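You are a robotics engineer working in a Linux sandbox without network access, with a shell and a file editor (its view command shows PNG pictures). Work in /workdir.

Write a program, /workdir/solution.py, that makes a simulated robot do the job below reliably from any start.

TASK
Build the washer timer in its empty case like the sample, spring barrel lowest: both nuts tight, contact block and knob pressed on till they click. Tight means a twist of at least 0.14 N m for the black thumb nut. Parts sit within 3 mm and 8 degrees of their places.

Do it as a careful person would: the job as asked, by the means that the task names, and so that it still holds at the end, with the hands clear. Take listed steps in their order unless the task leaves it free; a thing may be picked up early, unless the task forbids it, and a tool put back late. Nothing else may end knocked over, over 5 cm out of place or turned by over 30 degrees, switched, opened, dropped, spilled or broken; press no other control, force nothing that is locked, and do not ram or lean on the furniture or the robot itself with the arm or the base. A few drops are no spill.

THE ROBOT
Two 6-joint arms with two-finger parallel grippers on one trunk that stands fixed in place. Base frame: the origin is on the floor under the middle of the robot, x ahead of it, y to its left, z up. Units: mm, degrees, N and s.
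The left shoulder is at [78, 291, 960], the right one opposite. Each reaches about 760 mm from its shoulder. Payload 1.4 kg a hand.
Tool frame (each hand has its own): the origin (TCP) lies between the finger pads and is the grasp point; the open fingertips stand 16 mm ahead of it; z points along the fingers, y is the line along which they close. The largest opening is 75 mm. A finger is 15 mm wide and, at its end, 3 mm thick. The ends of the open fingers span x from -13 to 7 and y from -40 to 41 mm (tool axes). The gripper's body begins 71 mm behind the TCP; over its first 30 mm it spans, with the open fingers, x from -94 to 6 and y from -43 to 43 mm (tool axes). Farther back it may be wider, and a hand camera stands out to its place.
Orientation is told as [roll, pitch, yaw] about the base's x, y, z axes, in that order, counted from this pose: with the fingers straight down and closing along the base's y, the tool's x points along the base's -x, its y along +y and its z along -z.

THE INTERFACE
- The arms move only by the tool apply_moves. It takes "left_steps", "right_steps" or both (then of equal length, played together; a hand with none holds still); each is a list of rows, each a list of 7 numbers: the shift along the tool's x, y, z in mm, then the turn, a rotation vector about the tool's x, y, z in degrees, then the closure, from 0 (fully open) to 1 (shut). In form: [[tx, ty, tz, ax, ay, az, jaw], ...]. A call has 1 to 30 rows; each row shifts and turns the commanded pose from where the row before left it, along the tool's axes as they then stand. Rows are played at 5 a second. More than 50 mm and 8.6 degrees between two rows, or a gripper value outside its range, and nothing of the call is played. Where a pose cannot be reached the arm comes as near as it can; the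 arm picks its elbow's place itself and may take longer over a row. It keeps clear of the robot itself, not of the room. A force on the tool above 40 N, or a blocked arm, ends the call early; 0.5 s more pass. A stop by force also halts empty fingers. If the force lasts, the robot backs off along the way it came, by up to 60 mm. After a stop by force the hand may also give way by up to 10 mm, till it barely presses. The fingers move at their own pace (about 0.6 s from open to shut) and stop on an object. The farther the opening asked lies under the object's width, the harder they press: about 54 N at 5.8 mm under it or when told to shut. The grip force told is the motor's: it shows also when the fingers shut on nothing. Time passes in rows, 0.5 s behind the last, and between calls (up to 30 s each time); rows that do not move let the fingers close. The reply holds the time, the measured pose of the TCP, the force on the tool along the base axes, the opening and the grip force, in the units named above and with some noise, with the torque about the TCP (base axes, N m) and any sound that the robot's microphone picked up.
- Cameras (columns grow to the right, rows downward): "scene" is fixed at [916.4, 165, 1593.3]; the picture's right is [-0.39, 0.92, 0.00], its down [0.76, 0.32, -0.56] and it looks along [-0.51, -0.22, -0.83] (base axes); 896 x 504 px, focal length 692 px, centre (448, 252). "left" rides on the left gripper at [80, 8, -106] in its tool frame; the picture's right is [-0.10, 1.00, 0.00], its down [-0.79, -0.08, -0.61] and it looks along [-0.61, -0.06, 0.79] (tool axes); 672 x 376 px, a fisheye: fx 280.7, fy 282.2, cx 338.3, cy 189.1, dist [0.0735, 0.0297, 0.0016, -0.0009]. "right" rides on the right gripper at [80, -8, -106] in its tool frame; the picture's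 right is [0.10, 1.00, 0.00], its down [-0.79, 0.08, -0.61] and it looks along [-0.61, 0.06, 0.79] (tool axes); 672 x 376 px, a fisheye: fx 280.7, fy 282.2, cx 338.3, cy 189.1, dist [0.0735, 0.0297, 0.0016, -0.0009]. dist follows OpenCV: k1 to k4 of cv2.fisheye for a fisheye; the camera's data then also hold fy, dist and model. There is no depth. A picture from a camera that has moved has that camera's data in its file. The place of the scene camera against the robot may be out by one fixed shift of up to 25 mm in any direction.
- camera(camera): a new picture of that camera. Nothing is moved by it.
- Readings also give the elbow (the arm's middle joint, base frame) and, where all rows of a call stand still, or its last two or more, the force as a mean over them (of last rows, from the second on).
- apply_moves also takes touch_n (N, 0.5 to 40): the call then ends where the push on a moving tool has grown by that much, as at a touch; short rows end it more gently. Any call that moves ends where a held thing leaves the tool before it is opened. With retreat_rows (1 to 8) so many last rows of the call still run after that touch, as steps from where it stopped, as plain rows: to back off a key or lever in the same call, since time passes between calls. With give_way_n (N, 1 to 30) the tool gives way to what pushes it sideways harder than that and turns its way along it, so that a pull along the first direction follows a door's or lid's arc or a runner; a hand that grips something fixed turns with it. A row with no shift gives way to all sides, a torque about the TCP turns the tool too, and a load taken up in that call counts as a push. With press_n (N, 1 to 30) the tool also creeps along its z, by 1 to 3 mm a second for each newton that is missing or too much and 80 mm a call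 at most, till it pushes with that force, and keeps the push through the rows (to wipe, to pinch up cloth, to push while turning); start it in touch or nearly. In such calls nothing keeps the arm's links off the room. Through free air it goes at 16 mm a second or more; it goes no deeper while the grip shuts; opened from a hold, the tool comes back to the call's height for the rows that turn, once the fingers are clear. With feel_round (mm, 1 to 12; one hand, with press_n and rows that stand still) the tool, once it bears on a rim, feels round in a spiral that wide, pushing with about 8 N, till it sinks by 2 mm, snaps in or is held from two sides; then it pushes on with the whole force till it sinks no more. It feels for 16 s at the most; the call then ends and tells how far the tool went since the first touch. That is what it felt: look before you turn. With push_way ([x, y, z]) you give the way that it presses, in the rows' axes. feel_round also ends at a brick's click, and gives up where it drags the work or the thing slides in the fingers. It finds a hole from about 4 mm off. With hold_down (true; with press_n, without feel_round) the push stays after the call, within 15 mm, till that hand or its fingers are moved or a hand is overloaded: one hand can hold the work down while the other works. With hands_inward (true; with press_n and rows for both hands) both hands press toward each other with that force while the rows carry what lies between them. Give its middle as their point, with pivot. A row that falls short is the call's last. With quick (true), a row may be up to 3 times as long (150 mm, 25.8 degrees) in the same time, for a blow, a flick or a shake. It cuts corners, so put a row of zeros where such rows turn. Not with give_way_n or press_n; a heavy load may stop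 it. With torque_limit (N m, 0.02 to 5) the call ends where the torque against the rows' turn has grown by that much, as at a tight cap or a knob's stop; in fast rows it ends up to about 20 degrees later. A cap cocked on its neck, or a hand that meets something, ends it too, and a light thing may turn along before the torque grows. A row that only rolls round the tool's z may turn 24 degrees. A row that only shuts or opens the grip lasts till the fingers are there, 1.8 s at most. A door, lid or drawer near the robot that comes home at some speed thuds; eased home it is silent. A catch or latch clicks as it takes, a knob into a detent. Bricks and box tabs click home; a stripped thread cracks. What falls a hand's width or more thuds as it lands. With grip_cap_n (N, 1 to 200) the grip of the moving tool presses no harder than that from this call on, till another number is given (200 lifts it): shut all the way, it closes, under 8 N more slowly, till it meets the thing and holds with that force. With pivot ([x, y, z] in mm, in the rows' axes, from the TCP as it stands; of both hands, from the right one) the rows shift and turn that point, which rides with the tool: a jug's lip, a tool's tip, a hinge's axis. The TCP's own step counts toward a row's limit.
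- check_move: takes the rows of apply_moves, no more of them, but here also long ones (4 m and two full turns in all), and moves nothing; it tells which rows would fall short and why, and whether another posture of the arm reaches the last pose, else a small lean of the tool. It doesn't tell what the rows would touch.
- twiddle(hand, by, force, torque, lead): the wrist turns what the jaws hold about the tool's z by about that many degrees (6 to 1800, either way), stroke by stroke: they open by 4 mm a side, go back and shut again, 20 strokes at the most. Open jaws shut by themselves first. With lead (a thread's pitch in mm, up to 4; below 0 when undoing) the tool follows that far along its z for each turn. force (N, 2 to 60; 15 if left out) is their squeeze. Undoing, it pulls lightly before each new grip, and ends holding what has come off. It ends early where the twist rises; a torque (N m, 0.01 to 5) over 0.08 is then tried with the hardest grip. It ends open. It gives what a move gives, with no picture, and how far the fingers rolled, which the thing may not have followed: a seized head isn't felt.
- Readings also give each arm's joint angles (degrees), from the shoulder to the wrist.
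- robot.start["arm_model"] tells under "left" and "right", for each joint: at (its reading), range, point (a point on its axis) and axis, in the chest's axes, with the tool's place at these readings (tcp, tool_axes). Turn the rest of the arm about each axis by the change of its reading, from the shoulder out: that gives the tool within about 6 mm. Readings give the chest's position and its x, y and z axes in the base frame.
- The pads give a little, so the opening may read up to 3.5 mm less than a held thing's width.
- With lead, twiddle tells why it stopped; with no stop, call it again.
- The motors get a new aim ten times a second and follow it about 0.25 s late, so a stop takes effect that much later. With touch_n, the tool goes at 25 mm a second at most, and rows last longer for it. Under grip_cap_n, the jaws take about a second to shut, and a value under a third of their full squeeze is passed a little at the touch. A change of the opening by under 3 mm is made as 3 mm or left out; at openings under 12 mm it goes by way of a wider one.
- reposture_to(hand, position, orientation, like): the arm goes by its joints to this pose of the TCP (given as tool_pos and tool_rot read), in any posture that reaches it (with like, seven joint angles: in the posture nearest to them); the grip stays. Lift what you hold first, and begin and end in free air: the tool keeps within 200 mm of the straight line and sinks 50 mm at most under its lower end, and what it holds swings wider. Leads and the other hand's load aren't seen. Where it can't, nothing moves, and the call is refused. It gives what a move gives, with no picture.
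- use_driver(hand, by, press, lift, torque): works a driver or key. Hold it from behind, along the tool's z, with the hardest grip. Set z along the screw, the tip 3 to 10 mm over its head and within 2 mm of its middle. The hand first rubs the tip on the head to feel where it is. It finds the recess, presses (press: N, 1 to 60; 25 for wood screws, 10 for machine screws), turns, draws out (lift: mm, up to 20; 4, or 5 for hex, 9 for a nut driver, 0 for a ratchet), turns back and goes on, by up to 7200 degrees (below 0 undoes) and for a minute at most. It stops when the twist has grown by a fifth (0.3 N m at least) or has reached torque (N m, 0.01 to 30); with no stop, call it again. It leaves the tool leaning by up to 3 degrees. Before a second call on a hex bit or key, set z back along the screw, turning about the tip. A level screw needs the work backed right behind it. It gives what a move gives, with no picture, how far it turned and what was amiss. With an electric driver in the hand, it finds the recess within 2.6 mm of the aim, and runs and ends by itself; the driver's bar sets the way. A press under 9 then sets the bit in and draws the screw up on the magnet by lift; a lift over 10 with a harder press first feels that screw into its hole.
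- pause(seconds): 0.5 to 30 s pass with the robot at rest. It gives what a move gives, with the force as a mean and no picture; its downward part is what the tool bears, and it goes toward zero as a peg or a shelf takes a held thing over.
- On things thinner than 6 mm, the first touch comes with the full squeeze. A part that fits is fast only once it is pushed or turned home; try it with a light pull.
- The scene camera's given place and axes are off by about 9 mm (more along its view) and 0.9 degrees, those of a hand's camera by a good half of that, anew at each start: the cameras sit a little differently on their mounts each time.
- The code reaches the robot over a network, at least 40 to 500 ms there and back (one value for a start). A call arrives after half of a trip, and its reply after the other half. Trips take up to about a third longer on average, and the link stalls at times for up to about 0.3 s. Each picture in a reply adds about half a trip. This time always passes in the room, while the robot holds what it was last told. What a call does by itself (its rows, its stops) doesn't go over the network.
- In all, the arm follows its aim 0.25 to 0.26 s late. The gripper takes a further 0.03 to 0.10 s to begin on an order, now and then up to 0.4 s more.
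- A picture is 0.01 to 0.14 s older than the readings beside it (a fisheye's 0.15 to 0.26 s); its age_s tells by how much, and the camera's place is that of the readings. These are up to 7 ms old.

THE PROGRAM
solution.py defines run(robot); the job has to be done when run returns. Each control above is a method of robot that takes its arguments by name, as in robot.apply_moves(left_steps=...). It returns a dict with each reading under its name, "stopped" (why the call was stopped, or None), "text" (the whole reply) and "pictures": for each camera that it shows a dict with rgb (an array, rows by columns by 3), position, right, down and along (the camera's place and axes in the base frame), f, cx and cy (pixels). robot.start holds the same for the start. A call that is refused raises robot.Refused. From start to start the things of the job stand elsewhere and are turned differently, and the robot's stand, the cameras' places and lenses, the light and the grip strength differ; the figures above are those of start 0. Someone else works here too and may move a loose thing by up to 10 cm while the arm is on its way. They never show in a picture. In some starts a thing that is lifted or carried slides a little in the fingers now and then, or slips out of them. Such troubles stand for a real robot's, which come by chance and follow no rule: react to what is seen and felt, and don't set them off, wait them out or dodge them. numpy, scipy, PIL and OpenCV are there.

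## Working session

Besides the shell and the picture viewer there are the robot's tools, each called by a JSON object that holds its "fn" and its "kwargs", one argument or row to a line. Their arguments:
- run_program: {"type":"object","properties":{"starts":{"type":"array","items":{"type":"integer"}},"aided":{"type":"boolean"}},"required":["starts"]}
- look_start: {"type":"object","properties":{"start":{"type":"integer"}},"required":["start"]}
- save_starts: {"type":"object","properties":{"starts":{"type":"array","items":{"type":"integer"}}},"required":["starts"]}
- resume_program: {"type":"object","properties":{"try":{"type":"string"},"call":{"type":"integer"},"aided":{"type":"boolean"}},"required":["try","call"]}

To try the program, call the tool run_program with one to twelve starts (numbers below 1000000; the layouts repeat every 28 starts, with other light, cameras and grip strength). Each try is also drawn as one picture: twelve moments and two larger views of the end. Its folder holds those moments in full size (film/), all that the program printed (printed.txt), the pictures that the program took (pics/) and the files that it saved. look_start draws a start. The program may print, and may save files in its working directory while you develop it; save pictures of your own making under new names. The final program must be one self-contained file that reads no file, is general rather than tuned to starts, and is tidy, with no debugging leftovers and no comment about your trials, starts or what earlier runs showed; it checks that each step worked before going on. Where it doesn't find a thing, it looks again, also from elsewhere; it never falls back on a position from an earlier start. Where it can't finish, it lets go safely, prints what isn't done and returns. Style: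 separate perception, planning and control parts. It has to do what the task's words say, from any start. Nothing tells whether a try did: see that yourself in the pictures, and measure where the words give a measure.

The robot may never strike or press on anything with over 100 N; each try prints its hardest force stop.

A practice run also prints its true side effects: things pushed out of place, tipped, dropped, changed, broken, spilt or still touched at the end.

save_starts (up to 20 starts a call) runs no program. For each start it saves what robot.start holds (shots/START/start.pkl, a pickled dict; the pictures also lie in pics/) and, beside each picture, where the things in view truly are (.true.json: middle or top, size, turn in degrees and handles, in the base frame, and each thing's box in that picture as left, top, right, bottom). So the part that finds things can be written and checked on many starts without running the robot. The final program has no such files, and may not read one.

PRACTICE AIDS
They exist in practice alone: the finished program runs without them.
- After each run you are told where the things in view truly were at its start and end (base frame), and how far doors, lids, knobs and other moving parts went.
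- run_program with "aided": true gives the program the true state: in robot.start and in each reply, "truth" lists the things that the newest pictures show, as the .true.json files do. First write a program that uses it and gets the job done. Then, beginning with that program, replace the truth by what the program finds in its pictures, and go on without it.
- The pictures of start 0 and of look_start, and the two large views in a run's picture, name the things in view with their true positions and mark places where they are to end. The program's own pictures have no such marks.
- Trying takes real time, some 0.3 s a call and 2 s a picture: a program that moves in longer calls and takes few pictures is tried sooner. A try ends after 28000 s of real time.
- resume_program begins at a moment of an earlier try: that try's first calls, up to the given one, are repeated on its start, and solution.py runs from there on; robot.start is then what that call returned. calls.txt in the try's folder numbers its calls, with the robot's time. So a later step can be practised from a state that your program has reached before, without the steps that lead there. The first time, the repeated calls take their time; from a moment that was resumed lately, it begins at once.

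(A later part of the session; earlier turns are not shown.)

```bash
cd /workdir && cat src/60_hand.py
```

```text
# ======================================================================================
# Control: what a hand can do with the parts
# ======================================================================================

class Lost(Trouble):
    """A part is not where it was thought to be."""


class Gone(Trouble):
    """A part cannot be found."""


class Moved(Trouble):
    """A part was found somewhere else."""


def squared(held, solid):
    """How a part lies in the hand once the pads have shut on it."""
    across = held[:3, np.abs(held[1, :3]).argmax()]
    axes = Rotation.align_vectors((0, np.sign(across[1]), 0), across)[0].as_matrix()
    held = frame(axes, FINGERTIP - axes @ FINGERTIP) @ held
    return shifted(held, (0, -moved(held, solid.middle)[1], 0))


class Hand:
    """An arm that looks at the parts, takes them and builds them in."""
    PARKED = np.array([-55.0, -5, 95, 70, 90, 0])
    PECKS = ((0, 0), (0, 0), (-1.5, 0), (1.5, 0), (0, 0), (-3, 0), (3, 0), (0, 1.4), (0, -1.4), (0, 0),
             (1.6, 1.6), (-1.6, -1.6), (1.6, -1.6), (-1.6, 1.6))      # along and across the camera's view
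    HARD_TWIST = 0.16   # N m beyond the friction of the joints

    def __init__(self, robot, side, world):
        self.arm, self.world = Arm(robot, side), world
        self.calibrated = False
        self.part = None
        self.held = None        # the part in the tool frame
        self.width = 0.0        # of the part, between the fingers
        self.origin = None      # the pose in which the part was taken

    # -- getting about

    def outline(self):
        """Points over the hand and what it holds, in the tool frame."""
        points = hand_points(max(self.arm.opening, FULL_OPENING * (1 - self.arm.closure)))
        return points if self.part is None else np.vstack([points, moved(self.held, self.part.solid.points[::3])])

    def rise_needed(self):
        """A function that tells for tool poses how much higher the hand has to be to move sideways."""
        relief, points = Relief(self.world.bodies(self.part)), self.outline()
        return lambda tools: relief.rise(moved(tools, points))

    def rise(self, least=0.0):
        arm = self.arm
        height = max(self.rise_needed()(arm.tool), least)
        out = way_out(arm.model, moved(arm.tool, self.outline()))
        if length(out) > 3:
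            goal = shifted(raised(arm.tool, height), out)
            arm.lift(min(height, 15))
            arm.glide(goal)
        elif height > 3:
            arm.lift(height)

    def travel(self, goal, least=0.0):
        """Goes to a clear place over a goal, at least so much higher."""
        self.rise()
        rise = self.rise_needed()
        clear = shifted(goal, way_out(self.arm.model, moved(goal, self.outline())))
        self.arm.swing(self.arm.model.joints_for(raised(clear, max(rise(goal), rise(clear), least))), rise)

    def park(self):
        """Gets out of the other arm's way."""
        if np.abs(self.arm.joints - self.PARKED).max() > 5:
            if self.arm.model is None:
                self.arm.swing(self.PARKED)
            else:
                self.rise()
                self.arm.swing(self.PARKED, self.rise_needed())
        self.arm.aim = None     # a stop of the other arm resets the commanded pose of this one, too

    # -- looking

    def fit_view(self, picture, wide):
        """Fits a picture's pose to the case; also tells how surprising the result is."""
        arm, others = self.arm, self.world.loose_bodies()
        arm.pose_picture(picture)
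        doubt = arm.camera_doubt(picture.joints)
        fit = Fit(picture.pose) if wide else fit_camera(picture, doubt, others, (8, 5, 3, 2, 1.5))
        if wide or fit.count > 200 and fit.support < 0.4:
            fit = search_camera(picture, doubt * (1 if wide else 4), others)
        step = step_of(inverse(picture.pose) @ fit.pose)
        return fit, step @ np.linalg.solve(doubt + np.linalg.inv(fit.information + 1e-6 * np.eye(6)), step)

    def look(self, wide=False):
        """Takes a picture and learns from it where the hand is, if it shows the case clearly."""
        arm = self.arm
        if self.part is not None:
            self.part.pose = arm.tool @ self.held
        for _ in range(2):
            picture = arm.snap()
            fit, surprise = self.fit_view(picture, wide)
            if surprise < 60:
                break
            note(f"     cam surprised {fit.support:.2f}/{fit.count} s{surprise:.0f}")  #DBG
        before = arm.miss(HERE)  #DBG
        found = fit.support * fit.count
        if fit.support > 0.4 and found > 25 and (surprise < 12 + found / 5 or found > 300):
            arm.learn(picture, fit, jolt=max(surprise - 15, 0) / 50)
            picture.fit = fit
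        note(f"     cam {'rejected ' * (picture.fit is None)}{fit.support:.2f}/{fit.count} s{surprise:.0f}", before - arm.miss(HERE))  #DBG
        return picture

    def go_to_view(self, target, distance, elevation, swing=0.0):
        view = plan_view(self.arm.model, self.arm.mount, self.world.bodies(), target, distance, elevation, swing)
        if view is None:
            raise Trouble(f"the {self.arm.side} hand finds no place to look from")
        self.travel(view)

    def overview(self):
        """A picture of the table from the posture in which the arm began."""
        self.arm.choose_opening(FULL_OPENING)
        self.arm.swing(self.arm.chain.at)
        picture = self.arm.snap()
        picture.hide_hand(self.arm.mount, picture.opening)
        return picture

    def calibrate(self):
        """Learns the errors of the arm and of its camera's mount from three views of the case."""
        arm, pictures = self.arm, []
        arm.choose_opening(FULL_OPENING)
        for view in ((300, 62, 0), (260, 56, -35), (230, 48, 35)):
            self.go_to_view(np.array([0, -20, FLOOR]), *view)
            pictures.append(self.look(wide=True))
        mount = fit_mount(pictures, arm.told_mount)
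        note("mount", step_of(inverse(arm.told_mount) @ mount.pose), mount.support)  #DBG
        pictures = [picture for picture in pictures if picture.fit is not None]
        if not pictures or mount.support < 0.25:
            raise Trouble(f"the {arm.side} camera does not show the case and the fingers")
        arm.mount, arm.model = mount.pose, ArmModel(arm.chain, arm.model.stand)
        for picture in pictures:
            arm.learn(picture, picture.fit)
        self.world.base, self.calibrated = arm.model.base(), True

    def sight(self, picture, part, expected):
        """The pose of a part that should lie about where it is expected."""
        score, pose = sight_again(picture, part, expected, self.world.bodies(part))
        if score < 0.7 * LEAST_SCORE:
            self.world.false_leads.append((part.name, moved(expected, part.solid.middle)))
            part.pose = None
            raise Lost(f"the {part.name} is not where it was seen")
        part.pose = self.measure(picture, part, pose).pose
        resting = settled(part, part.pose)
        step = step_of(inverse(settled(part, expected)) @ resting)
        if length(step[:3]) > 12 or length(step[3:]) > (30 if part.is_toppled(expected) else 12):
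            part.pose = resting
            raise Moved(f"the {part.name} lies elsewhere")
        return part.pose

    def measure(self, picture, part, pose):
        arm = self.arm
        sink = np.sqrt(arm.tool[2, :3] @ arm.model.doubt_at(arm.joints)[:3, :3] @ arm.tool[2, :3])
        return fit_resting(picture, part, pose, sink, self.world.bodies(part))

    def look_again(self, part, pose):
        """Measures a part once more after a short move; one that is hidden or barely shows keeps its pose."""
        seen = inverse(self.arm.tool) @ pose
        picture, others = self.look(), self.world.bodies(part)
        share = share_seen(picture, part, pose, others)
        fit = self.measure(picture, part, self.arm.tool @ seen)
        if share > 0.4 and fit.support > (0.25 if share > 0.8 else 0.4):
            return fit.pose
        note(f"   unclear {share:.2f}")  #DBG
        score, found = sight_near(picture, part, settled(part, pose), others)
        if score > LEAST_SCORE and length((found - pose)[:2, 3]) > 5:
            part.pose = settled(part, found)
            raise Moved(f"the {part.name} has shifted")
        return pose

    def look_at_held(self):
        """Learns where the hand is and how the part lies in it, which may have slid."""
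        self.check_hold()
        picture, part, tool = self.look(), self.part, self.arm.tool
        fit = fit_held(picture, part, tool, self.held, self.world.bodies(part))
        note(f"   held {fit.support:.2f}/{fit.count}", step_of(inverse(tool @ self.held) @ fit.pose))  #DBG
        if fit.support > 0.2:
            self.held = inverse(tool) @ fit.pose

    # -- taking and putting down

    def holds(self):
        return self.part is not None and -5.5 < self.arm.opening - self.width < 3

    def check_hold(self):
        if not self.holds():
            raise Lost(f"the {self.part.name} is not between the fingers")

    def widest_opening(self, part, tool, least):
        """How far the fingers can open at a tool pose without coming near other things."""
        openings = np.minimum(least + np.arange(0, 21, 4), FULL_OPENING)
        cramp = Relief(self.world.bodies(part), part).cramp(moved(tool, hand_points(openings)))
        return openings[np.cumprod(cramp[1:] == 0).sum()]

    def reach_round(self, part, pose, grip):
        """Sets the open fingers down on both sides of a part; returns its pose."""
        arm, lead = self.arm, np.zeros(3)
        for attempt in range(4):
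            overlap = moved(pose, part.corners)[:, 2].max() - moved(pose @ grip, FINGERTIP)[2]
            hover = np.clip(overlap + 4, 10, 22) + arm.slack()
            arm.glide(raised(pose @ grip, hover), pace=15)
            pose = self.look_again(part, pose)
            arm.dip(FINGERTIP, moved(pose @ grip, FINGERTIP) + lead + 4 * UP, 5 if part.hub else 4)
            arm.settle(FINGERTIP, moved(pose @ grip, FINGERTIP)[2])
            pose = self.look_again(part, pose)
            ahead, aside, deep = arm.miss(pose @ grip) @ level_axes(arm.tool)
            note(f"  at grip: ahead {ahead:.1f} aside {aside:.1f} deep {deep:.1f} open {arm.opening:.0f}")  #DBG
            shallowest = np.clip(overlap - 2.7, 3, 3 + attempt)
            if abs(ahead) < (2.8 if part.round else 4) and abs(aside) < 5 and -shallowest < deep < 6:
                return pose
            lead += 0.6 * level_axes(arm.tool) @ np.clip((ahead, aside, 0), -5, 5)
            arm.lift(hover + 6)
        raise Trouble(f"the fingers do not get round the {part.name}")

    def inspect(self, part, expected):
        """The pose of a part, seen from a good place close by."""
        self.arm.choose_opening(FULL_OPENING)
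        self.go_to_view(moved(expected, part.solid.middle), 160, 62)
        return self.sight(self.look(), part, expected)

    def approach(self, part, expected, tool, opening):
        """Sets the fingers down at a tool pose that is planned for the expected pose of a part; returns its pose."""
        self.arm.choose_opening(opening)
        self.travel(tool, least=50)
        picture = self.look()
        if share_seen(picture, part, expected, self.world.bodies(part)) > 0.85:
            pose = self.sight(picture, part, expected)
        else:
            pose = self.inspect(part, expected)
            self.arm.choose_opening(opening)
            self.travel(tool, least=50)
            self.look()
        grip, relief = inverse(expected) @ tool, Relief(self.world.bodies(part), part)
        if length((pose - expected)[:2, 3]) > 4 and np.isinf(relief.cramp(moved(pose @ grip, hand_points(opening)))):
            part.pose = settled(part, pose)
            raise Moved(f"the {part.name} lies too near to other things for this grip")
        return self.reach_round(part, pose, grip)

    def take(self, part, transfer):
        arm, opening = self.arm, transfer.width + transfer.room
        tool = above_ground(transfer.start @ transfer.grip, hand_points(opening))
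        opening = opening if part.hub else self.widest_opening(part, tool, opening)
        pose = self.approach(part, transfer.start, tool, opening)
        for force in (10, 200):     # a hard first touch can flip a small part
            arm.set_opening(0, grip_cap_n=force)
        self.held = squared(inverse(arm.tool) @ pose, part.solid)
        self.part, self.width, self.origin = part, transfer.width, transfer.start
        note("  shut", arm.opening, arm.reply[arm.side + "_grasp_force"])  #DBG
        self.check_hold()
        self.rise(least=25)

    def pull(self, part, pull):
        arm, expected = self.arm, part.pose
        hook = above_ground(pull.hook, hand_points(pull.opening))
        start = self.approach(part, expected, hook, pull.opening)
        goal = shifted(hook, (start - expected)[:3, 3] * (1, 1, 0) + pull.way + HOOK_GAP * unit(pull.way))
        arm.glide(goal, pace=6, free=False)
        note("  pulled", arm.miss(goal))  #DBG
        part.pose = settled(part, shifted(start, pull.way))
        self.rise(least=50)
        part.pose = settled(part, self.inspect(part, part.pose))

    def let_go(self, pose):
        """Opens the fingers, leaves the part at a pose, and rises."""
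        self.arm.set_opening(self.widest_opening(self.part, self.arm.tool, self.width + 9))
        self.part.pose, self.part = pose, None
        self.rise(least=45)

    def height_over(self, pose):
        return (self.arm.tool @ self.held)[2, 3] - pose[2, 3]

    def lower_to(self, pose):
        """Brings the held part down until it rests at a pose."""
        goal = above_ground(pose @ inverse(self.held), hand_points(self.width))
        if self.height_over(pose) > 14:
            self.arm.glide(raised(goal, 8), free=False)
        self.arm.glide(raised(goal, -2), pace=5, free=False)
        self.arm.settle(FINGERTIP, moved(goal, FINGERTIP)[2] + 1)
        self.check_hold()
        note("  lowered", step_of(inverse(pose) @ self.arm.tool @ self.held))  #DBG

    def put_down(self, pose):
        self.travel(pose @ inverse(self.held), least=35)
        self.look_at_held()
        self.lower_to(pose)
        self.let_go(settled(self.part, raised(self.arm.tool @ self.held, -self.height_over(pose))))

    def release(self):
        """Puts back what the hand still holds, and gets clear of the things."""
        if self.part is not None:
            try:
                self.check_hold()
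                self.put_down(self.origin)
            except Lost:
                self.let_go(None)
        self.rise(least=25)

    def set_down_here(self):
        """Lowers what the hand holds until it touches something, and lets it go."""
        if self.part is not None:
            self.arm.glide(raised(self.arm.tool, -self.height_over(HERE)), pace=5, free=False, touch_n=10)
            self.let_go(None)

    # -- building in

    def bring_over(self, seat):
        self.travel(raised(seat, self.part.entry) @ inverse(self.held), least=25)
        self.look_at_held()

    def sinks_in(self, seat):
        """Tells whether the held part, dipped at its entry, goes on down."""
        arm, part, height = self.arm, self.part, self.height_over(seat)
        inside = part.entry - (4.5 if part.entry > 12 else 2.5)
        for _ in range(3):
            if arm.clicked or height < inside:
                break
            arm.deepen(3)
            before, height = height, self.height_over(seat)
            if height > before - 0.7:
                break
        self.check_hold()
        if part.fastening == "thread" and height < inside:      # a nut that is not on its stud would fall
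            self.look_at_held()
            return self.height_over(seat) < inside + 0.5 and length((arm.tool @ self.held - seat)[:2, 3]) < 3.2
        return arm.clicked or height < inside

    def is_caught(self):
        """Lifts the held part off its entry; tells whether it stays there, as a nut that has taken its thread."""
        before = self.arm.tool
        self.arm.lift(14, free=False)
        return self.part.fastening == "thread" and -self.arm.miss(before)[2] < 5

    def thread_on(self, seat):
        """Gets the held part onto its pin, stud or shaft, or into its pocket, by light dips."""
        arm, part, lead = self.arm, self.part, np.zeros(3)
        for peck in self.PECKS:
            arm.glide(raised(seat, part.entry + 4.5) @ inverse(self.held), pace=9)
            self.look_at_held()
            note("  hover", step_of(inverse(raised(seat, part.entry)) @ arm.tool @ self.held))  #DBG
            target = seat[:3, 3] + level_axes(arm.tool) @ (*peck, part.entry + 1)
            arm.dip(self.held[:3, 3], target + lead, 8, may_roll=part.round)
            lead += 0.4 * np.clip(target - (arm.tool @ self.held)[:3, 3], -3, 3) * (1, 1, 0)
            went_in = self.sinks_in(seat)
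            note("  peck", step_of(inverse(raised(seat, part.entry)) @ arm.tool @ self.held), lead)  #DBG
            if went_in or self.is_caught():
                return
        raise Trouble(f"the {part.name} does not go on")

    def press(self, seat):
        """Pushes the held part down harder and harder until it clicks."""
        arm, point = self.arm, self.held[:3, 3]
        arm.take_command()
        per_newton, rest = arm.load(point, -UP), arm.aim
        for force in np.arange(4.0, 25, 4):
            done = arm.play(rest + np.outer([force - 2, force, force], per_newton))
            note(f"  press {force}", step_of(inverse(seat) @ arm.tool @ self.held), arm.reply[arm.side + "_force"])  #DBG
            if arm.clicked or not done:
                break
        if done:
            arm.play(rest + np.outer(np.linspace(force, 0, 4)[1:], per_newton))
        note(f"  eased", step_of(inverse(seat) @ arm.tool @ self.held), arm.reply[arm.side + "_force"])  #DBG
        return arm.clicked

    def build_in(self, seat):
        part, self.arm.clicked = self.part, False
        self.thread_on(seat)
        if part.fastening == "click":
            if not self.press(seat):
                raise Trouble(f"the {part.name} does not click")
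        elif not part.fastening:
            self.lower_to(seat)
        self.let_go(raised(seat, 4.6 * (part.fastening == "thread")))

    def height_of(self, part):
        """How far a part is seen to stand over its seat; inf if the picture does not tell."""
        picture, others = self.look(), self.world.bodies(part)
        doubt = spread((0.4, 0.4, 1.5), (1.5, 1.5, 0.3))
        fits = [fit_part(picture, part, raised(part.seat, height), doubt, others, (4, 3, 2, 1.5))
                for height in np.arange(0, part.entry + 1, 2.5)]
        fit = max(fits, key=lambda fit: fit.support * fit.count ** 0.25)
        height, oblique = fit.pose[2, 3] - part.seat[2, 3], unit((picture.pose - fit.pose)[:3, 3])[2] < 0.95
        note(f"  check {fit.support:.2f}/{fit.count} height {height:.1f} lean {lean_of(fit.pose):.0f} ray {unit((picture.pose - fit.pose)[:3, 3])[2]:.2f}", *(f"{f.support:.1f}" for f in fits[:8]))  #DBG
        return height if oblique and fit.support > 0.38 and fit.count > 15 else np.inf

    def stroke(self, nut, strokes, angle):
        """Turns a nut by one stroke and goes back; tells the twist at its end, or None if the grip failed.

        A nut that stands fast can roll out of the fingers; that counts as an endless twist.
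        """
        arm, width, axis = self.arm, nut.widths[0], inverse(strokes.grip)[:3, 3]
        arm.dip(axis, nut.seat[:3, 3] + 6 * UP, 6, may_roll=True)
        arm.settle(axis, nut.seat[2, 3])
        arm.set_opening(0)
        m0, w = moved(arm.tool, axis) - nut.seat[:3, 3], arm.opening  #DBG
        twist, arc = None, arm.model.joints_for(strokes.arc(strokes.first, strokes.first - angle))
        if -5.5 < arm.opening - width < 3:
            if arm.follow(arc[1:], free=False, quick=True):
                twist = arm.reply[f"{arm.side}_wrist_torque"][2]
            elif "left the tool" in arm.reply["text"] and length(arm.miss(nut.seat @ strokes.grip, axis)[:2]) > 8:
                twist = np.inf
        note("  stroke", m0, w, moved(arm.tool, axis) - nut.seat[:3, 3], f"at {strokes.heading_of(arm.tool):.0f}", "M", arm.reply[arm.side + "_wrist_torque"], arm.reply[arm.side + "_grasp_force"], twist)  #DBG
        arm.set_opening(width + FINGER_ROOM)
        back = raised(strokes.arc(strokes.heading_of(arm.tool), strokes.first), 18)
        arm.follow(arm.model.joints_for(np.concatenate([raised(back[:1], -9), back])), quick=True)
        return twist

    def screw_down(self, nut, strokes):
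        """Turns a nut until it lies on the plate and the fingers slip on it at their hardest grip."""
        arm, span = self.arm, strokes.first - strokes.last
        arm.choose_opening(nut.widths[0] + FINGER_ROOM)
        self.travel(strokes.tools(strokes.last))
        for heading in (strokes.last, strokes.last + span / 2):
            arm.swing(arm.model.joints_for(raised(strokes.tools(heading), 25)))
            self.look()
        arm.follow(arm.model.joints_for(raised(strokes.arc(strokes.last + span / 2, strokes.first), 18)))
        free, hard, failed, turns, down_at = [], 0, 0, 0, np.inf
        for count in range(int(12 * 360 / span)):
            if hard > 2 or failed or count % 5 == 0:
                height = self.height_of(nut)
                down_at = min(down_at, turns) if height < (2 if hard else 1.1) else np.inf
                if turns >= down_at + (0 if hard > 2 else 2.5):
                    return self.rise(least=30)
            angle = min(span, 70) if hard else span
            twist = self.stroke(nut, strokes, angle)
            failed = failed + 1 if twist is None else 0
            if failed > 4:
                break
            if not failed:
                turns += angle / 360
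                hard = hard + 1 if twist > (np.median(free) if len(free) > 3 else 0.1) + self.HARD_TWIST else 0
                free += [] if hard else [twist]
        raise Trouble("the thumb nut does not get tight")
```

```bash
cd /workdir && cat src/70_job.py; cat dev/st.py; cat dev/plans.py
```

```text
# ======================================================================================
# The job
# ======================================================================================

class Job:
    """Decides what is done next, and by which hand."""
    LOOKOUTS = np.array([(40, 0, 0), (-50, 110, 0), (-50, 230, 0), (-50, 350, 0), (-100, 0, 0), (-70, -100, 0),
                         PLATE_AT])
    VANTAGES = ((230, 0), (200, 35), (280, -35))    # distance, and swing off the line from the shoulder

    def __init__(self, robot):
        self.robot, self.world = robot, World()
        self.hands = {side: Hand(robot, side, self.world) for side in ("left", "right")}
        self.surveys = 0

    # -- the hands

    def models(self):
        return {side: hand.arm.model for side, hand in self.hands.items()}

    def park(self, but=None):
        for hand in self.hands.values():
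            if hand is not but:
                hand.park()

    def ready(self, side):
        """The hand of that side, calibrated, with the other one out of its way."""
        hand = self.hands[side]
        self.park(but=hand)
        if not hand.calibrated:
            hand.calibrate()
        return hand

    def nearest_side(self, point):
        return min(self.hands, key=lambda side: length(self.models()[side].shoulder_at - point))

    def persist(self, attempts, step, *arguments):
        """Repeats a step until it tells that it is through."""
        for _ in range(attempts):
            try:
                for hand in self.hands.values():
                    if hand.part is not None:
                        hand.release()
                if step(*arguments):
                    return True
            except Trouble as trouble:
                print(trouble)
                if isinstance(trouble, Gone):
                    break
        return False

    def wind_up(self):
        """Leaves the hands empty and clear of the work."""
        for hand in self.hands.values():
            for step in [hand.release, hand.set_down_here] * (hand.part is not None) + [hand.park] * 2:
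                try:
                    step()
                except Trouble as trouble:
                    print(trouble)

    # -- finding things

    def overviews(self):
        """Pictures of the whole table: the scene camera's, then those of the hands."""
        self.park()
        yield Picture(self.robot.camera(camera="scene")["pictures"]["scene"])
        for hand in self.hands.values():
            self.park(but=hand)
            yield hand.overview()

    def find_case(self):
        """Finds the case and tells the arms where they stand."""
        for picture in self.overviews():
            base = find_case(picture)
            picture.pose = base @ picture.told
            to_camera = adjoint(inverse(picture.pose))
            fit = search_camera(picture, to_camera @ spread((4, 4, 20), (1, 1, 1.5)) @ to_camera.T, FURNITURE)
            if fit.support > 0.45:
                self.world.base = base
                for hand in self.hands.values():
                    hand.arm.model = ArmModel(hand.arm.chain, base)
                return True
        return False

    def survey(self, wanted):
        """Looks the whole workplace over with the hands' cameras, each time from other places."""
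        pictures, (distance, swing) = [], self.VANTAGES[self.surveys % len(self.VANTAGES)]
        self.surveys += 1
        for target in sorted(self.LOOKOUTS, key=self.nearest_side):
            hand = self.ready(self.nearest_side(target))
            hand.arm.choose_opening(FULL_OPENING)
            try:
                hand.go_to_view(target, distance, 65, swing)
            except Trouble as trouble:
                print(trouble)
            pictures.append(hand.look())
        self.world.survey(pictures, wanted)
        note("survey", *(f"{p.name[:5]}" + ("?" if p.pose is None else f"{p.pose[:3, 3].round()}{p.score:.2f}") for p in self.world.parts if not p.mounted))  #DBG
        return wanted.pose is not None

    def search(self, part):
        """Looks for a part all over the workplace, and on its seat, where it may have fallen."""
        for _ in range(2):
            for _, swing in self.VANTAGES:
                if not self.survey(part):
                    hand = self.ready(self.nearest_side(part.seat[:3, 3]))
                    hand.go_to_view(part.seat[:3, 3], 160, 45, swing)
                    self.take_height(hand, part, hand.height_of(part))
                if part.pose is not None:
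                    return
            self.world.false_leads.clear()
        raise Gone(f"the {part.name} is nowhere to be seen")

    @staticmethod
    def take_height(hand, part, height):
        """Notes whether a part that is seen so high over its seat sits there, or else where it is."""
        part.pose = raised(part.seat, max(height, 0)) if np.isfinite(height) else None
        part.mounted = height < {"": 2.2, "click": 2.2 if hand.arm.clicked else -np.inf, "thread": 7}[part.fastening]

    def check_seat(self, hand, part):
        """Looks if a part sits where it belongs, if need be from a second place."""
        self.take_height(hand, part, hand.height_of(part))
        if not part.mounted:
            hand.go_to_view(part.seat[:3, 3], 160, 45)
            self.take_height(hand, part, hand.height_of(part))

    # -- moving the parts

    def plan(self, part, failed, later=None):
        """The next move for a part, planned for calibrated arms."""
        while True:
            move = plan_move(part, self.models(), Relief(self.world.bodies(part), part), failed, later)
            fresh = [side for side in ([move.side] if move else self.hands) if not self.hands[side].calibrated]
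            if fresh:
                self.ready(fresh[0])
            elif move:
                return move
            else:
                self.ready(self.nearest_side(part.pose[:3, 3])).inspect(part, part.pose)
                raise Trouble(f"no hand can take the {part.name}")

    def make_move(self, part, move, failed):
        """Carries out a pull or a transfer; one that goes wrong is added to the failed ones."""
        hand, at_seat = self.ready(move.side), False
        if isinstance(move, Pull): note(f"== {part.name} PULL {move.side} {move.cost:.0f}", part.pose[:3, 3], desc(move.hook), move.way)  #DBG
        else: note(f"== {part.name} {move.side} {move.cost:.0f}", move.start[:3, 3], desc(move.start @ move.grip), move.end[:3, 3], desc(move.end @ move.grip), move.room)  #DBG
        try:
            if isinstance(move, Pull):
                failed.append(move)
                hand.pull(part, move)
            elif move.final:
                hand.take(part, move)
                hand.bring_over(move.end)
                at_seat = True
                hand.build_in(move.end)
            else:
                hand.take(part, move)
                hand.put_down(move.end)
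        except Trouble as trouble:
            print(trouble)
            at_seat &= not hand.holds()
            if isinstance(trouble, Lost):
                part.pose = None
            elif not isinstance(trouble, Moved) and isinstance(move, Transfer):
                failed.append(move)
            hand.release()
            if part.pose is not None and not at_seat:
                part.pose = settled(part, hand.inspect(part, part.pose))
        if at_seat:
            self.check_seat(hand, part)

    def move_clear(self, part, failed):
        """Moves a loose part that the parts before it would hem in; tells whether it is clear."""
        if part.pose is None:
            self.search(part)
        later = Relief(self.world.bodies_before(part), part)
        if part.mounted or not is_hemmed_in(part, self.models(), later):
            return True
        self.make_move(part, self.plan(part, failed, later), failed)
        return False

    def tighten(self, nut):
        strokes = plan_strokes(nut, self.models(), Relief(self.world.bodies(nut), nut))
        if strokes is None:
            raise Trouble("no hand can turn the thumb nut")
        hand = self.ready(strokes.side)
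        note("strokes", strokes.side, desc(strokes.grip), strokes.first, strokes.last)  #DBG
        try:
            hand.screw_down(nut, strokes)
        except Trouble:
            hand.release()
            self.check_seat(hand, nut)
            raise
        nut.pose = nut.seat

    def advance(self, part, failed):
        """Takes a part one move further; tells whether it is built in for good."""
        if part.pose is None:
            self.search(part)
        if not part.mounted:
            self.make_move(part, self.plan(part, failed), failed)
        if part.mounted and part.fastening == "thread":
            self.tighten(part)
        return part.mounted

    def build(self):
        if self.world.base is None and not self.persist(2, self.find_case):
            return
        for number, part in enumerate(self.world.parts):
            if ONLY == ['survey']: return self.survey(part)  #DBG
            if part.done or ONLY and not any(name in part.name for name in ONLY): continue  #DBG
            checkpoint(self, part.name)  #DBG
            if part.kind == "plate":
                self.persist(1, self.survey, part)
                for waiting in self.world.parts[number + 1:]:
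                    self.persist(7, self.move_clear, waiting, [])
            part.done = self.persist(14, self.advance, part, [])
            if not part.done:
                return


def run(robot):
    job = Job(robot)
    job.build()
    job.wind_up()
    undone = [part.name for part in job.world.parts if not part.done]
    print("not done: " + ", ".join(undone) if undone else "the timer is built")
"""load a saved job state"""
exec(open('/workdir/dev/plans.py').read().split("if __name__")[0])
def state(run,n=None):
    fs=sorted(glob.glob(f'/workdir/runs/{run}/state_*.pkl'),key=lambda f:int(f.split('_')[-1][:-4])); f=fs[-1] if n is None else [f for f in fs if int(f.split('_')[-1][:-4])<=n][-1]
    class U(pickle.Unpickler):
        def persistent_load(s,k): return None if k[0]=='robot' else globals()[k[1]]
    job,n=U(open(f,'rb')).load(); fresh=timer_parts()
    for p,q in zip(job.world.parts,fresh): q.pose,q.done,q.mounted,q.score=p.pose,p.done,p.mounted,0
    job.world.parts=fresh
    return job
def show(u): return None if u is None else ('PULL',u.side,desc(u.hook),round(float(np.degrees(np.arcsin(u.hook[2,1])))),u.way.round(),round(u.cost,1)) if isinstance(u,Pull) else (u.side,u.room,desc(u.start@u.grip),desc(u.end@u.grip),u.grip[:2,3].round(),'seat' if u.final else u.end[:2,3],round(u.cost,1))
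from lib import *
exec(open('/workdir/tests/rec.py').read()); np.set_printoptions(precision=2)
def things(s):
    t={}
    for c in ['scene','left','right']:
        for th in json.load(open(f'/workdir/shots/{s}/pics/000_{c}.true.json'))['things']: t[(th['name'],tuple(th['centre']))]=th
    return list(t.values())
def true_parts(truth,stand):
    parts=timer_parts(); nuts=0
    for p in parts:
        ts=[t for t in truth if p.name in t['name']]; k=0
        if p.name=='thumb nut': k=nuts; nuts+=1
        if k>=len(ts): continue
        t=ts[k]; c=np.array(t['centre']); p.tilt=t.get('tilt',0)
        if p.name=='contact block': p.pose=stand@upright([*c[:2],c[2]-6],t['yaw']-90)@LYING
        elif p.name=='top plate': p.pose=stand@upright([*c[:2],t['foot_top_z'][0]],t['yaw']+90)
        else: p.pose=stand@upright([*c[:2],t['foot_top_z'][0]],t['yaw'])
    return parts
def desc(T): return f'{np.degrees(np.arcsin(-T[2,0])):.0f}/{wrapped(np.degrees(np.arctan2(T[1,1],T[0,1]))-90):.0f}'
def setup(s):
    S=start_of(s); truth=things(s); stand=true_stand(truth); W=World(); W.base=stand; W.parts=true_parts(truth,stand)
    return W,{h:ArmModel(Chain(S['arm_model'][h],np.array([0,0,960.])),stand) for h in ('left','right')},stand
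if __name__=='__main__':
  for s in map(int,sys.argv[2:]):
    W,models,stand=setup(s); out=[]; t0=time.time()
    for i,p in enumerate(W.parts):
        o=p.name[:5]+f'({p.pose[0,3]:.0f},{p.pose[1,3]:.0f})'
        if str(i) in sys.argv[1].split(','):
          for n in range(5):
            rel=Relief(W.bodies(p),p); tr=plan_transfer(p,models,rel)
            if tr is None: o+=' NONE'; break
            o+=f' {tr.side[0].upper()}{tr.cost:.0f}[{desc(tr.start@tr.grip)}>{desc(tr.end@tr.grip)}]'+(f'y{tr.grip[1,3]:.0f}' if 'plate' in p.name else 'e' if tr.width==30.3 else '')
            p.pose=tr.end if abs(lean_of(tr.end)-12)>1 else upright(tr.end[:3,3]*(1,1,0),yaw_of(tr.end))
            if tr.final: break
          if p.fastening=='thread': st=plan_strokes(p,models,Relief(W.bodies(p),p)); o+=f' ~{st.side[0]}{desc(st.grip)[:-2]}:{st.first-st.last:.0f}'
          out.append(o)
        p.pose=p.seat
    print(s,f'{time.time()-t0:.0f}s',' | '.join(out),flush=True)
```

```bash
cd /workdir && cat src/25_finding.py
```

```text
# ======================================================================================
# Perception: finding the case and the loose parts
# ======================================================================================

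BENCH_HEIGHT = 738.0


def hue(image):
    """Red over green and green over blue, as logarithms."""
    return -np.diff(np.log(image + 0.03), axis=-1)


def tint(image, middle, width):
    """How near each pixel comes to a hue."""
    return np.exp(-0.5 * np.sum(((hue(image) - middle) / width) ** 2, -1), dtype=np.float32) * (image.max(-1) > 0.12)


def woodiness(image):
    return tint(image, (0.3, 0.38), (0.13, 0.17))


def ground_grid(low, high, pitch, height=0.0):
    x, y = (np.arange(a, b, pitch) for a, b in zip(low, high))
    return np.stack(np.meshgrid(x, y, [height], indexing="ij"), -1)[:, :, 0]


def find_case(picture):
    """The robot's base in the case frame, roughly, from the wooden bases on the green mat."""
    picture.pose = picture.told
    grid = ground_grid((-100, -900), (1100, 900), 4, BENCH_HEIGHT + 10)
    pixels = picture.pixels(grid)
    looks = np.dstack([woodiness(picture.image), tint(picture.image, (-0.14, 0.2), (0.1, 0.15))])
    looks = sample(cv2.GaussianBlur(looks, (0, 0), 1), pixels) * picture.shows(pixels)[..., None]
    window = ground_grid((-320, -320), (321, 321), 4, 100)
    _, stuff, _ = cast([(CASE, HERE), (BENCH, HERE)], 1e5 * UP, unit(window - 1e5 * UP).reshape(-1, 3))
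    stuff = stuff.reshape(window.shape[:2])
    templates = [cv2.GaussianBlur(np.select([stuff == STUFFS.index(s) for s in ("wood", "mat", "tray")], weights,
                                            0).astype(np.float32), (0, 0), 1)
                 for weights in ((5, -0.3, -1), (0, 0.3, -0.5))]
    found = []
    for yaw in np.arange(0.0, 360, 3):
        spin = cv2.getRotationMatrix2D((80, 80), yaw, 1)
        score = sum(cv2.filter2D(looks[..., k], -1, cv2.warpAffine(template, spin, template.shape))
                    for k, template in enumerate(templates))
        found.append((score.max(), yaw, *grid.reshape(-1, 3)[score.argmax()]))
    _, yaw, x, y, _ = max(found)
    return inverse(upright((x, y, BENCH_HEIGHT), yaw))


def search_camera(picture, doubt, others=()):
    """Fits the pose of a picture within a wide doubt, beginning with the outlines of the wooden bases."""
    guess = picture.pose
    outline = outline_of(picture, (CASE, BENCH), HERE, width=0.5)
    wooden = outline.stuff == STUFFS.index("wood")
    k = np.flatnonzero(wooden[:, 0] != wooden[:, 1])[::4]
    if len(k) < 10:
        return Fit(guess)
    inward = outline.normals[k] * np.where(wooden[k, 1:], 1, -1)
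    wood, root = woodiness(picture.image), np.linalg.cholesky(doubt)
    random = np.random.default_rng(0)

    def ranked(middle, share, blur, count):
        soft = cv2.GaussianBlur(wood, (0, 0), blur)
        steps = np.vstack([middle, middle + share * random.normal(size=(count, 6)) @ root.T])
        pixels = picture.project(moved(inverse(guess @ nudge(steps)), outline.points[k]))
        rise = sample(soft, pixels + 2 * inward) - sample(soft, pixels - (2 + blur) * inward)
        return steps[np.argsort(-(rise * picture.shows(pixels)).sum(1))]

    fits = []
    for step in ranked(np.zeros(6), 1.3, 4, 8000)[:4]:
        for share, blur in ((0.4, 3), (0.2, 2), (0.1, 1.5)):
            step = ranked(step, share, blur, 1000)[0]
        picture.pose = guess @ nudge(step)
        fits.append(fit_camera(picture, doubt / 4, others, (6, 4, 3, 2, 1.5)))
    picture.pose = guess
    return max(fits, key=lambda fit: fit.support)


# The ranges of red over green, of green over blue and of the brightness of lit faces.
SHADES = {
    "grey": [(-0.05, 0.11), (-0.05, 0.21), (0.25, 1)], "white": [(-0.03, 0.14), (0, 0.28), (0.48, 1)],
    "yellow": [(0, 0.28), (0.45, 1.5), (0.5, 1)], "blue": [(-0.6, -0.07), (-0.55, -0.17), (0.35, 1)],
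    "brass": [(0, 0.37), (0.1, 1.3), (0.35, 1)], "red": [(0.45, 1.2), (0, 0.3), (0.43, 1)],
    "brown": [(0.22, 0.55), (0.12, 0.47), (0.25, 0.8)], "black": [(-0.03, 0.14), (-0.02, 0.25), (0.1, 0.52)],
    "cream": [(-0.02, 0.12), (0, 0.27), (0.53, 1)], "clear": [(-0.1, 0.15), (-0.1, 0.24), (0.3, 1)],
    "bore": [(-1, 1), (-1, 1), (0, 1)],
}


def shade_match(image, stuff):
    """How well the colour of each pixel goes with a stuff."""
    low, high = np.array(SHADES[stuff]).T
    shade = np.concatenate([hue(image), image.max(-1, keepdims=True)], -1)
    off = (shade - np.clip(shade, low, high)) / (0.04, 0.06, 0.07)
    return np.exp(-0.5 * np.sum(off ** 2, -1), dtype=np.float32)


def edge_field(image):
    """The direction of the edge at each pixel as a doubled angle, with a length near one at clear edges."""
    along_x, along_y = np.gradient(cv2.GaussianBlur(np.log(image + 0.15), (0, 0), 1), axis=(0, 1))
    doubled = np.sum((along_x + 1j * along_y) ** 2, -1)
    doubled /= np.abs(doubled) + 0.04 ** 2
    return np.dstack([doubled.real, doubled.imag]).astype(np.float32)


def face_height(solid, stance):
    """The height of most of what shows of a solid from above."""
    heights = silhouette(solid, stance, 0.0, -UP)[0]
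    return np.median(heights[np.isfinite(heights)])


def silhouette(solid, stance, height, ray):
    """The heights and stuffs of a solid that are seen along a ray through the points of a level plane."""
    half = int(solid.radius / -ray[2]) + 4
    window = ground_grid((-half, -half), (half + 0.5, half + 0.5), 1.0)
    eye = moved(stance, solid.middle) * (1, 1, 0) + height * UP - 1e5 * ray
    rays = unit(window + 1e5 * ray).reshape(-1, 3)
    reach, stuff, _ = cast([(solid, stance)], eye, rays)
    return (eye[2] + reach * rays[:, 2]).reshape(window.shape[:2]), stuff.reshape(window.shape[:2])


def template(solid, stance, height, ray):
    """The edge field of a solid and the stuffs on it, as they show in a level plane; what juts out is plain."""
    heights, stuff = silhouette(solid, stance, height, ray)
    stuff = np.where((heights > height + 1) | (stuff == STUFFS.index("steel")), solid.stuff[0], stuff)
    field = edge_field(np.where(stuff[..., None] > 0, PALETTE[stuff], 2.0))
    return field / np.sum(field ** 2), stuff


def bore_match(picture, solid, pose):
    """A factor that is the lower the less dark the holes of a solid look."""
    bores = solid.cylinders[solid.stuff[len(solid.boxes):] == STUFFS.index("bore")]
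    if not len(bores) or lean_of(pose) > 45:
        return 0.9
    x, y, radius, _, top = bores.T[..., None]
    cos, sin = ALL_ROUND[:, :2, 0].T

    def brightness(off):
        points = np.stack([x + off * cos, y + off * sin, top + 0 * cos], -1)
        return sample(picture.image, picture.pixels(moved(pose, points))).mean(-1)

    darkest = brightness(radius * (np.arange(len(cos)) % 5) / 4).min(1)
    face = np.median(brightness(radius + 2.3), 1)
    return 0.5 + 0.5 * np.clip(3 * (1 - darkest / np.maximum(face, 0.01)), 0, 1).mean()


def right_way_round(picture, part, pose):
    """The pose, turned end for end if it is the top plate's and the shaft hole shows on the other side."""
    def spot(plate):
        strip = ground_grid((-3.5, SHAFT[1] - 14), (3.6, SHAFT[1] + 14.1), 0.5, 4.0)
        pixels = picture.pixels(strip @ plate[:3, :3].T + plate[:3, 3])
        strip = cv2.GaussianBlur(np.log(np.clip(sample(picture.image, pixels), 0, 1) + 0.05), (0, 0), 2.5)[3:-3]
        before, middle, after = strip[:, :-28], strip[:, 14:-14], strip[:, 28:]
        contrast = np.sqrt(max(np.sum((middle - before) * (middle - after), -1).max(), 0))
        return contrast if picture.shows(pixels).all() else np.nan

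    if part.kind == "plate" and spot(turned(pose, 180)) > 1.5 * spot(pose) + 0.1:
        return turned(pose, 180)
    return pose


def outline_match(picture, part, pose, others):
    """The share of a part's outline that a picture shows at about a pose."""
    doubt = along_own_axes(pose, spread((2, 2, 1), (0.5, 0.5, 3 if part.has_heading(pose) else 0.01)))
    return fit_part(picture, part, pose, doubt, others, (3, 2, 1.5)).support


def plan_of(picture, area, height, others):
    """A picture drawn onto a level plane, a pixel to a millimetre: the points, their colours, and which it shows."""
    grid = ground_grid(*area, 1.0, height)
    sight = grid[::2, ::2] - picture.pose[:3, 3]
    free = cast(others, picture.pose[:3, 3], unit(sight).reshape(-1, 3))[0].reshape(sight.shape[:2]) > length(sight) - 1
    pixels = picture.pixels(grid)
    shown = picture.shows(pixels, 2) & free.repeat(2, 0).repeat(2, 1)[:len(grid), :grid.shape[1]]
    return grid, np.clip(sample(picture.image, pixels), 0, 1), shown


def peaks_of(scores, count):
    """Where the highest peaks of a map of scores lie."""
    peaks = scores * (scores == cv2.dilate(scores, np.ones((11, 11))))
    return list(zip(*np.unravel_index(np.argsort(-peaks, None)[:count], peaks.shape)))


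def sight_part(picture, part, stances, area, others, ray=-UP, count=8):
    """The likeliest (score, pose) of a part within an area; it rests in one of the stances among the others."""
    height, margin = face_height(part.solid, stances[0]), int(part.solid.radius / -ray[2]) + 4
    grid, image, shown = plan_of(picture, area + [[-margin], [margin]], height, others)
    field = edge_field(image) * shown[..., None]
    matches = {stuff: shade_match(image, STUFFS[stuff]) * shown for stuff in set(part.solid.stuff)
               if STUFFS[stuff] in SHADES}
    best, stance_at = np.zeros(shown.shape), np.zeros(shown.shape, int)
    for k, stance in enumerate(stances):
        edges, stuffs = template(part.solid, stance, height, ray)
        outline = sum(cv2.filter2D(field[..., c], -1, edges[..., c]) for c in range(2))
        colour = sum(cv2.filter2D(match, -1, (stuffs == stuff) / np.sum(stuffs > 0))
                     for stuff, match in matches.items())
        score = np.maximum(outline, 0) * colour
        stance_at[score > best], best = k, np.maximum(best, score)
    best[:margin] = best[-margin:] = best[:, :margin] = best[:, -margin:] = 0
    found = []
    for at in peaks_of(best, count):
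        stance = stances[stance_at[at]]
        pose = shifted(stance, (grid[at] - moved(stance, part.solid.middle)) * (1, 1, 0))
        pose = right_way_round(picture, part, pose)
        score = best[at] * bore_match(picture, part.solid, pose)
        found.append((score * outline_match(picture, part, pose, others) if score > 0.08 else 0, pose))
    return sorted(found, key=lambda sighting: -sighting[0])


def sight_stances(picture, part, pose, others):
    """(score, pose) of a part close to a pose, for each of its stances."""
    point, sightings = moved(pose, part.solid.middle), []
    for stance in part.stances:
        yaws = yaw_of(pose) - yaw_of(stance) + np.arange(0, 360, 10 if part.has_heading(stance) else 360)
        poses, ray = raised(turned(stance, yaws), ground_at(point)), unit(point - picture.pose[:3, 3])
        sightings.append(sight_part(picture, part, poses, around(point, 16), others, ray, 2)[0])
    return sightings


def blots(picture, part, others):
    """Points over the workplace at which a picture shows a patch of a part's colour and size."""
    grid, image, shown = plan_of(picture, WORKPLACE, 10.0, others)
    match = shade_match(image, STUFFS[part.solid.stuff[0]]) * shown
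    inner, outer = (cv2.GaussianBlur(match, (0, 0), share * part.solid.radius) for share in (0.35, 1))
    steep = unit(picture.pose[:3, 3] - grid)[..., 2] > 0.6
    return [grid[at] for at in peaks_of((inner - outer) * steep, 5) if steep[at]]


def share_seen(picture, part, pose, others):
    """How much of a part at a pose a picture would show."""
    points = moved(pose, part.corners)
    sight = points - picture.pose[:3, 3]
    free = cast(others, picture.pose[:3, 3], unit(sight))[0] > length(sight) - 8
    return np.mean(free & picture.shows(picture.pixels(points)))


def clarity(picture, part, pose, others):
    """The weight of a picture as a witness for a part at a pose."""
    sight = picture.pose[:3, 3] - pose[:3, 3]
    return share_seen(picture, part, pose, others) ** 3 * (unit(sight)[2] * picture.focal[0] / length(sight)) ** 2


def sight_part_in_all(pictures, part, stances, area, others):
    """(score, pose) of a part's likeliest places, each rated by all pictures that show that place."""
    sightings = [sight_part(picture, part, stances, area, others) for picture in pictures]
    rated = []
    for own, found in enumerate(sightings):
        for score, pose in found:
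            middle = moved(pose, part.solid.middle)
            votes = np.array([max(vote * (length(moved(other, part.solid.middle) - middle) < 9) for vote, other in seen)
                              for seen in sightings])
            if score > 0 and score == votes[own]:
                weights = np.array([clarity(picture, part, pose, others) for picture in pictures])
                if (votes * weights).argmax() == own:
                    rated.append((votes @ weights / (weights.sum() + 0.05), pose))
    return rated


def sight_toppled(pictures, part, others):
    """(score, pose) of a part in each of its stances, wherever the pictures show a blot of its colour."""
    places, rated = [], []
    for point in (point for picture in pictures for point in blots(picture, part, others)):
        if all(length(point - place) > 12 for place in places):
            places.append(point)
    for pose in upright(np.reshape(places, (-1, 3)) * (1, 1, 0)):
        weights = np.array([clarity(picture, part, pose, others) for picture in pictures])
        clearest = [k for k in np.argsort(-weights)[:2] if weights[k] > 0.1]
        for sightings in zip(*(sight_stances(pictures[k], part, pose, others) for k in clearest)):
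            rated.append((np.average([score for score, _ in sightings], weights=weights[clearest]), sightings[0][1]))
    return rated


WORKPLACE = np.array([(-200.0, -300.0), (130.0, 470.0)])
IN_CASE = np.array([(-40.0, -60.0), (40.0, 60.0)])
LEAST_SCORE, SURE_SCORE = 0.15, 0.35


def around(point, reach):
    return np.array([point[:2] - reach, point[:2] + reach])


def turned(pose, yaws):
    """The pose, turned about the vertical through its origin."""
    return frame(about_z(yaws) @ pose[:3, :3], pose[:3, 3])


def lies_askew(part, pose):
    """Tells whether a part leans on the edge of the mat."""
    corners, middle = moved(pose, part.corners), moved(pose, part.solid.middle)
    return corners[:, 2].min() < 7 and ground_at(corners).max() > ground_at(0.8 * middle + 0.2 * corners).min()


def stance_of(part, pose):
    """The stance into which a part falls from a pose."""
    return max(part.stances, key=lambda stance: stance[2, :3] @ pose[2, :3] + 0.45 * (stance is part.stances[0]))


def settled(part, pose):
    """The pose in which a part that is left at about this pose comes to rest."""
    stance = stance_of(part, pose)
    pose = pose @ inverse(stance)
    x, y, z = pose[:3, 3]
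    ledge = next((height for height in (PLATE_AT[2], FLOOR) if abs(z - height) < 3), z)
    return upright((x, y, ground_at(pose[:3, 3]) if z < 7 or lean_of(pose) > 30 else ledge), yaw_of(pose)) @ stance


def sight_near(picture, part, expected, others, wide=False):
    """(score, pose) of the best sighting of a part close to an expected pose, or widely around it."""
    yaws = {"round": ([0], [0]), "plate": (np.r_[-12:13:3], np.r_[-90:90:4]),
            "block": (np.r_[-12:13:3, 168:193:3], np.r_[0:360:4])}[part.kind][wide]
    area = around(moved(expected, part.solid.middle), 120 if wide else 20)
    found = sight_part(picture, part, turned(expected, yaws), area, others)[0]
    note(f"   sight {found[0]:.2f}", found[1][:3, 3] - expected[:3, 3])  #DBG
    return found


def sight_again(picture, part, expected, others):
    """(score, pose) of a part that is expected at a pose; it may have tipped over or been moved."""
    best = sight_near(picture, part, expected, others)
    if part.kind != "plate" and moved(expected, part.corners)[:, 2].min() < 7:
        sightings = sight_stances(picture, part, expected, others)
        if part.is_toppled(expected):
            best = next(found for found in sightings if stance_of(part, found[1]) is stance_of(part, expected))
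        tipped = max(sightings, key=lambda sighting: sighting[0])
        from_above = unit((picture.pose - expected)[:3, 3])[2] > 0.95
        margin = 1.4 if part.is_toppled(tipped[1]) and (from_above or part.is_toppled(expected)) else 1.15
        note(f"   stance {tipped[0]:.2f} lean {lean_of(tipped[1]):.0f}")  #DBG
        best = tipped if tipped[0] > max(margin * best[0] + 0.05, 0.2) else best
    if best[0] < SURE_SCORE:
        farther = sight_near(picture, part, expected, others, wide=True)
        best = farther if farther[0] > max(1.5 * best[0], LEAST_SCORE) else best
    return best


def fit_resting(picture, part, pose, sink, others):
    """Fits a part that rests on something at about that pose; sink is the doubt of the camera's height."""
    rest = settled(part, pose)
    askew, ray = lies_askew(part, rest), unit(moved(pose, part.solid.middle) - picture.pose[:3, 3])
    start, lean = (pose, 7) if askew else (frame(rest[:3, :3], pose[:3, 3]), 0.5)
    shifts = (1.5, 1.5, 1)
    if ray[2] < -0.35:      # steep enough to tell the distance from the height of the ground
        start, shifts = shifted(start, ray * (rest - pose)[2, 3] / ray[2]), (4, 4, sink / 2 + askew)
    doubt = along_own_axes(start, spread(shifts, (lean, lean, 3 if part.has_heading(rest) else 0.01)))
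    vague = start[:3, 1] if part.kind == "plate" else unit(ray * (1, 1, 0))
    fits = [fit_part(picture, part, shifted(start, along * vague), doubt, others, (6, 4, 3, 2, 1.5))
            for along in (0, -4, 4)]
    fit = max(fits, key=lambda fit: fit.support + (0.1 if part.round else 0.02) * (fit is fits[0]))
    note(f"   fit {fit.support:.2f}/{fit.count} sink {sink:.1f}", fit.pose[:3, 3] - pose[:3, 3], fit.pose[:3, 3], f"lean {lean_of(fit.pose):.0f} ray {ray[2]:.2f}")  #DBG
    return fit


def hiding_places(part, anywhere):
    """The stances and areas in which a loose part is looked for."""
    if part.kind == "plate":
        on_trestle = turned(upright(PLATE_AT), np.r_[-6:7:3, 174:187:3]), around(np.array(PLATE_AT), 30)
        return [on_trestle] + [(turned(raised(HERE, z), np.r_[0:360:3]), WORKPLACE) for z in (0, 10) if anywhere]
    stances = [HERE[None]] if part.round else [ALL_ROUND @ LYING, ALL_ROUND]
    return [(stances[0], WORKPLACE)] + [(raised(poses, FLOOR), IN_CASE) for poses in stances if anywhere]


class World:
    """What is known about the parts."""

    def __init__(self):
        self.parts = timer_parts()
        self.base = None        # the robot's
        self.false_leads = []

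    def loose_bodies(self, without=None):
        """Everything but the housings and the mat."""
        parts = [(p.solid, p.pose) for p in self.parts if p is not without and p.pose is not None]
        return [*FURNITURE, (TRUNK, self.base), *parts]

    def bodies(self, without=None):
        return HOUSINGS + self.loose_bodies(without)

    def bodies_before(self, part):
        """All but the part, as it will be when the parts before it are built in."""
        turn_of = self.parts.index(part)
        waiting = [(p.solid, p.pose) for p in self.parts[turn_of + 1:] if p.pose is not None]
        return HOUSINGS + FURNITURE + [(p.solid, p.seat) for p in self.parts[:turn_of]] + waiting

    def missing(self):
        return [part for part in self.parts if part.pose is None]

    def survey(self, pictures, wanted):
        """Looks for all loose parts afresh, and for the wanted one also in odd places.

        Parts that the pictures do not show keep their places.
        """
        before = {part: part.pose for part in self.parts if not part.mounted}
        for part in before:
            part.pose = None
        self._assign(pictures, list(before), anywhere=False)
        for part in self.missing():
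            part.pose = before[part]
        if wanted.pose is None:
            self._assign(pictures, [wanted], anywhere=True)

    def _assign(self, pictures, parts, anywhere):
        """Gives the parts the best sightings that no other part has a better claim to."""
        sightings = [(score, pose, part) for part in parts for stances, area in hiding_places(part, anywhere)
                     for score, pose in sight_part_in_all(pictures, part, stances, area, self.bodies())]
        sightings += [(score, pose, part) for part in parts if anywhere and part.kind != "plate"
                      for score, pose in sight_toppled(pictures, part, self.bodies())]
        for score, pose, part in sorted(sightings, key=lambda sighting: -sighting[0]):
            middle = moved(pose, part.solid.middle)
            claimed = any(length(moved(other.pose, other.solid.middle) - middle) < 19
                          for other in self.parts if other.pose is not None)
            refuted = score < SURE_SCORE and any(name == part.name and length(place - middle) < 12
                                                 for name, place in self.false_leads)
            off_trestle = part.kind == "plate" and length(pose[:2, 3] - PLATE_AT[:2]) > 45
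            least = LEAST_SCORE * (1 + 0.5 * off_trestle + 0.3 * part.is_toppled(pose))
            if score > least and part.pose is None and not claimed and not refuted:
                part.pose = settled(part, pose)
                part.score = score  #DBG
```

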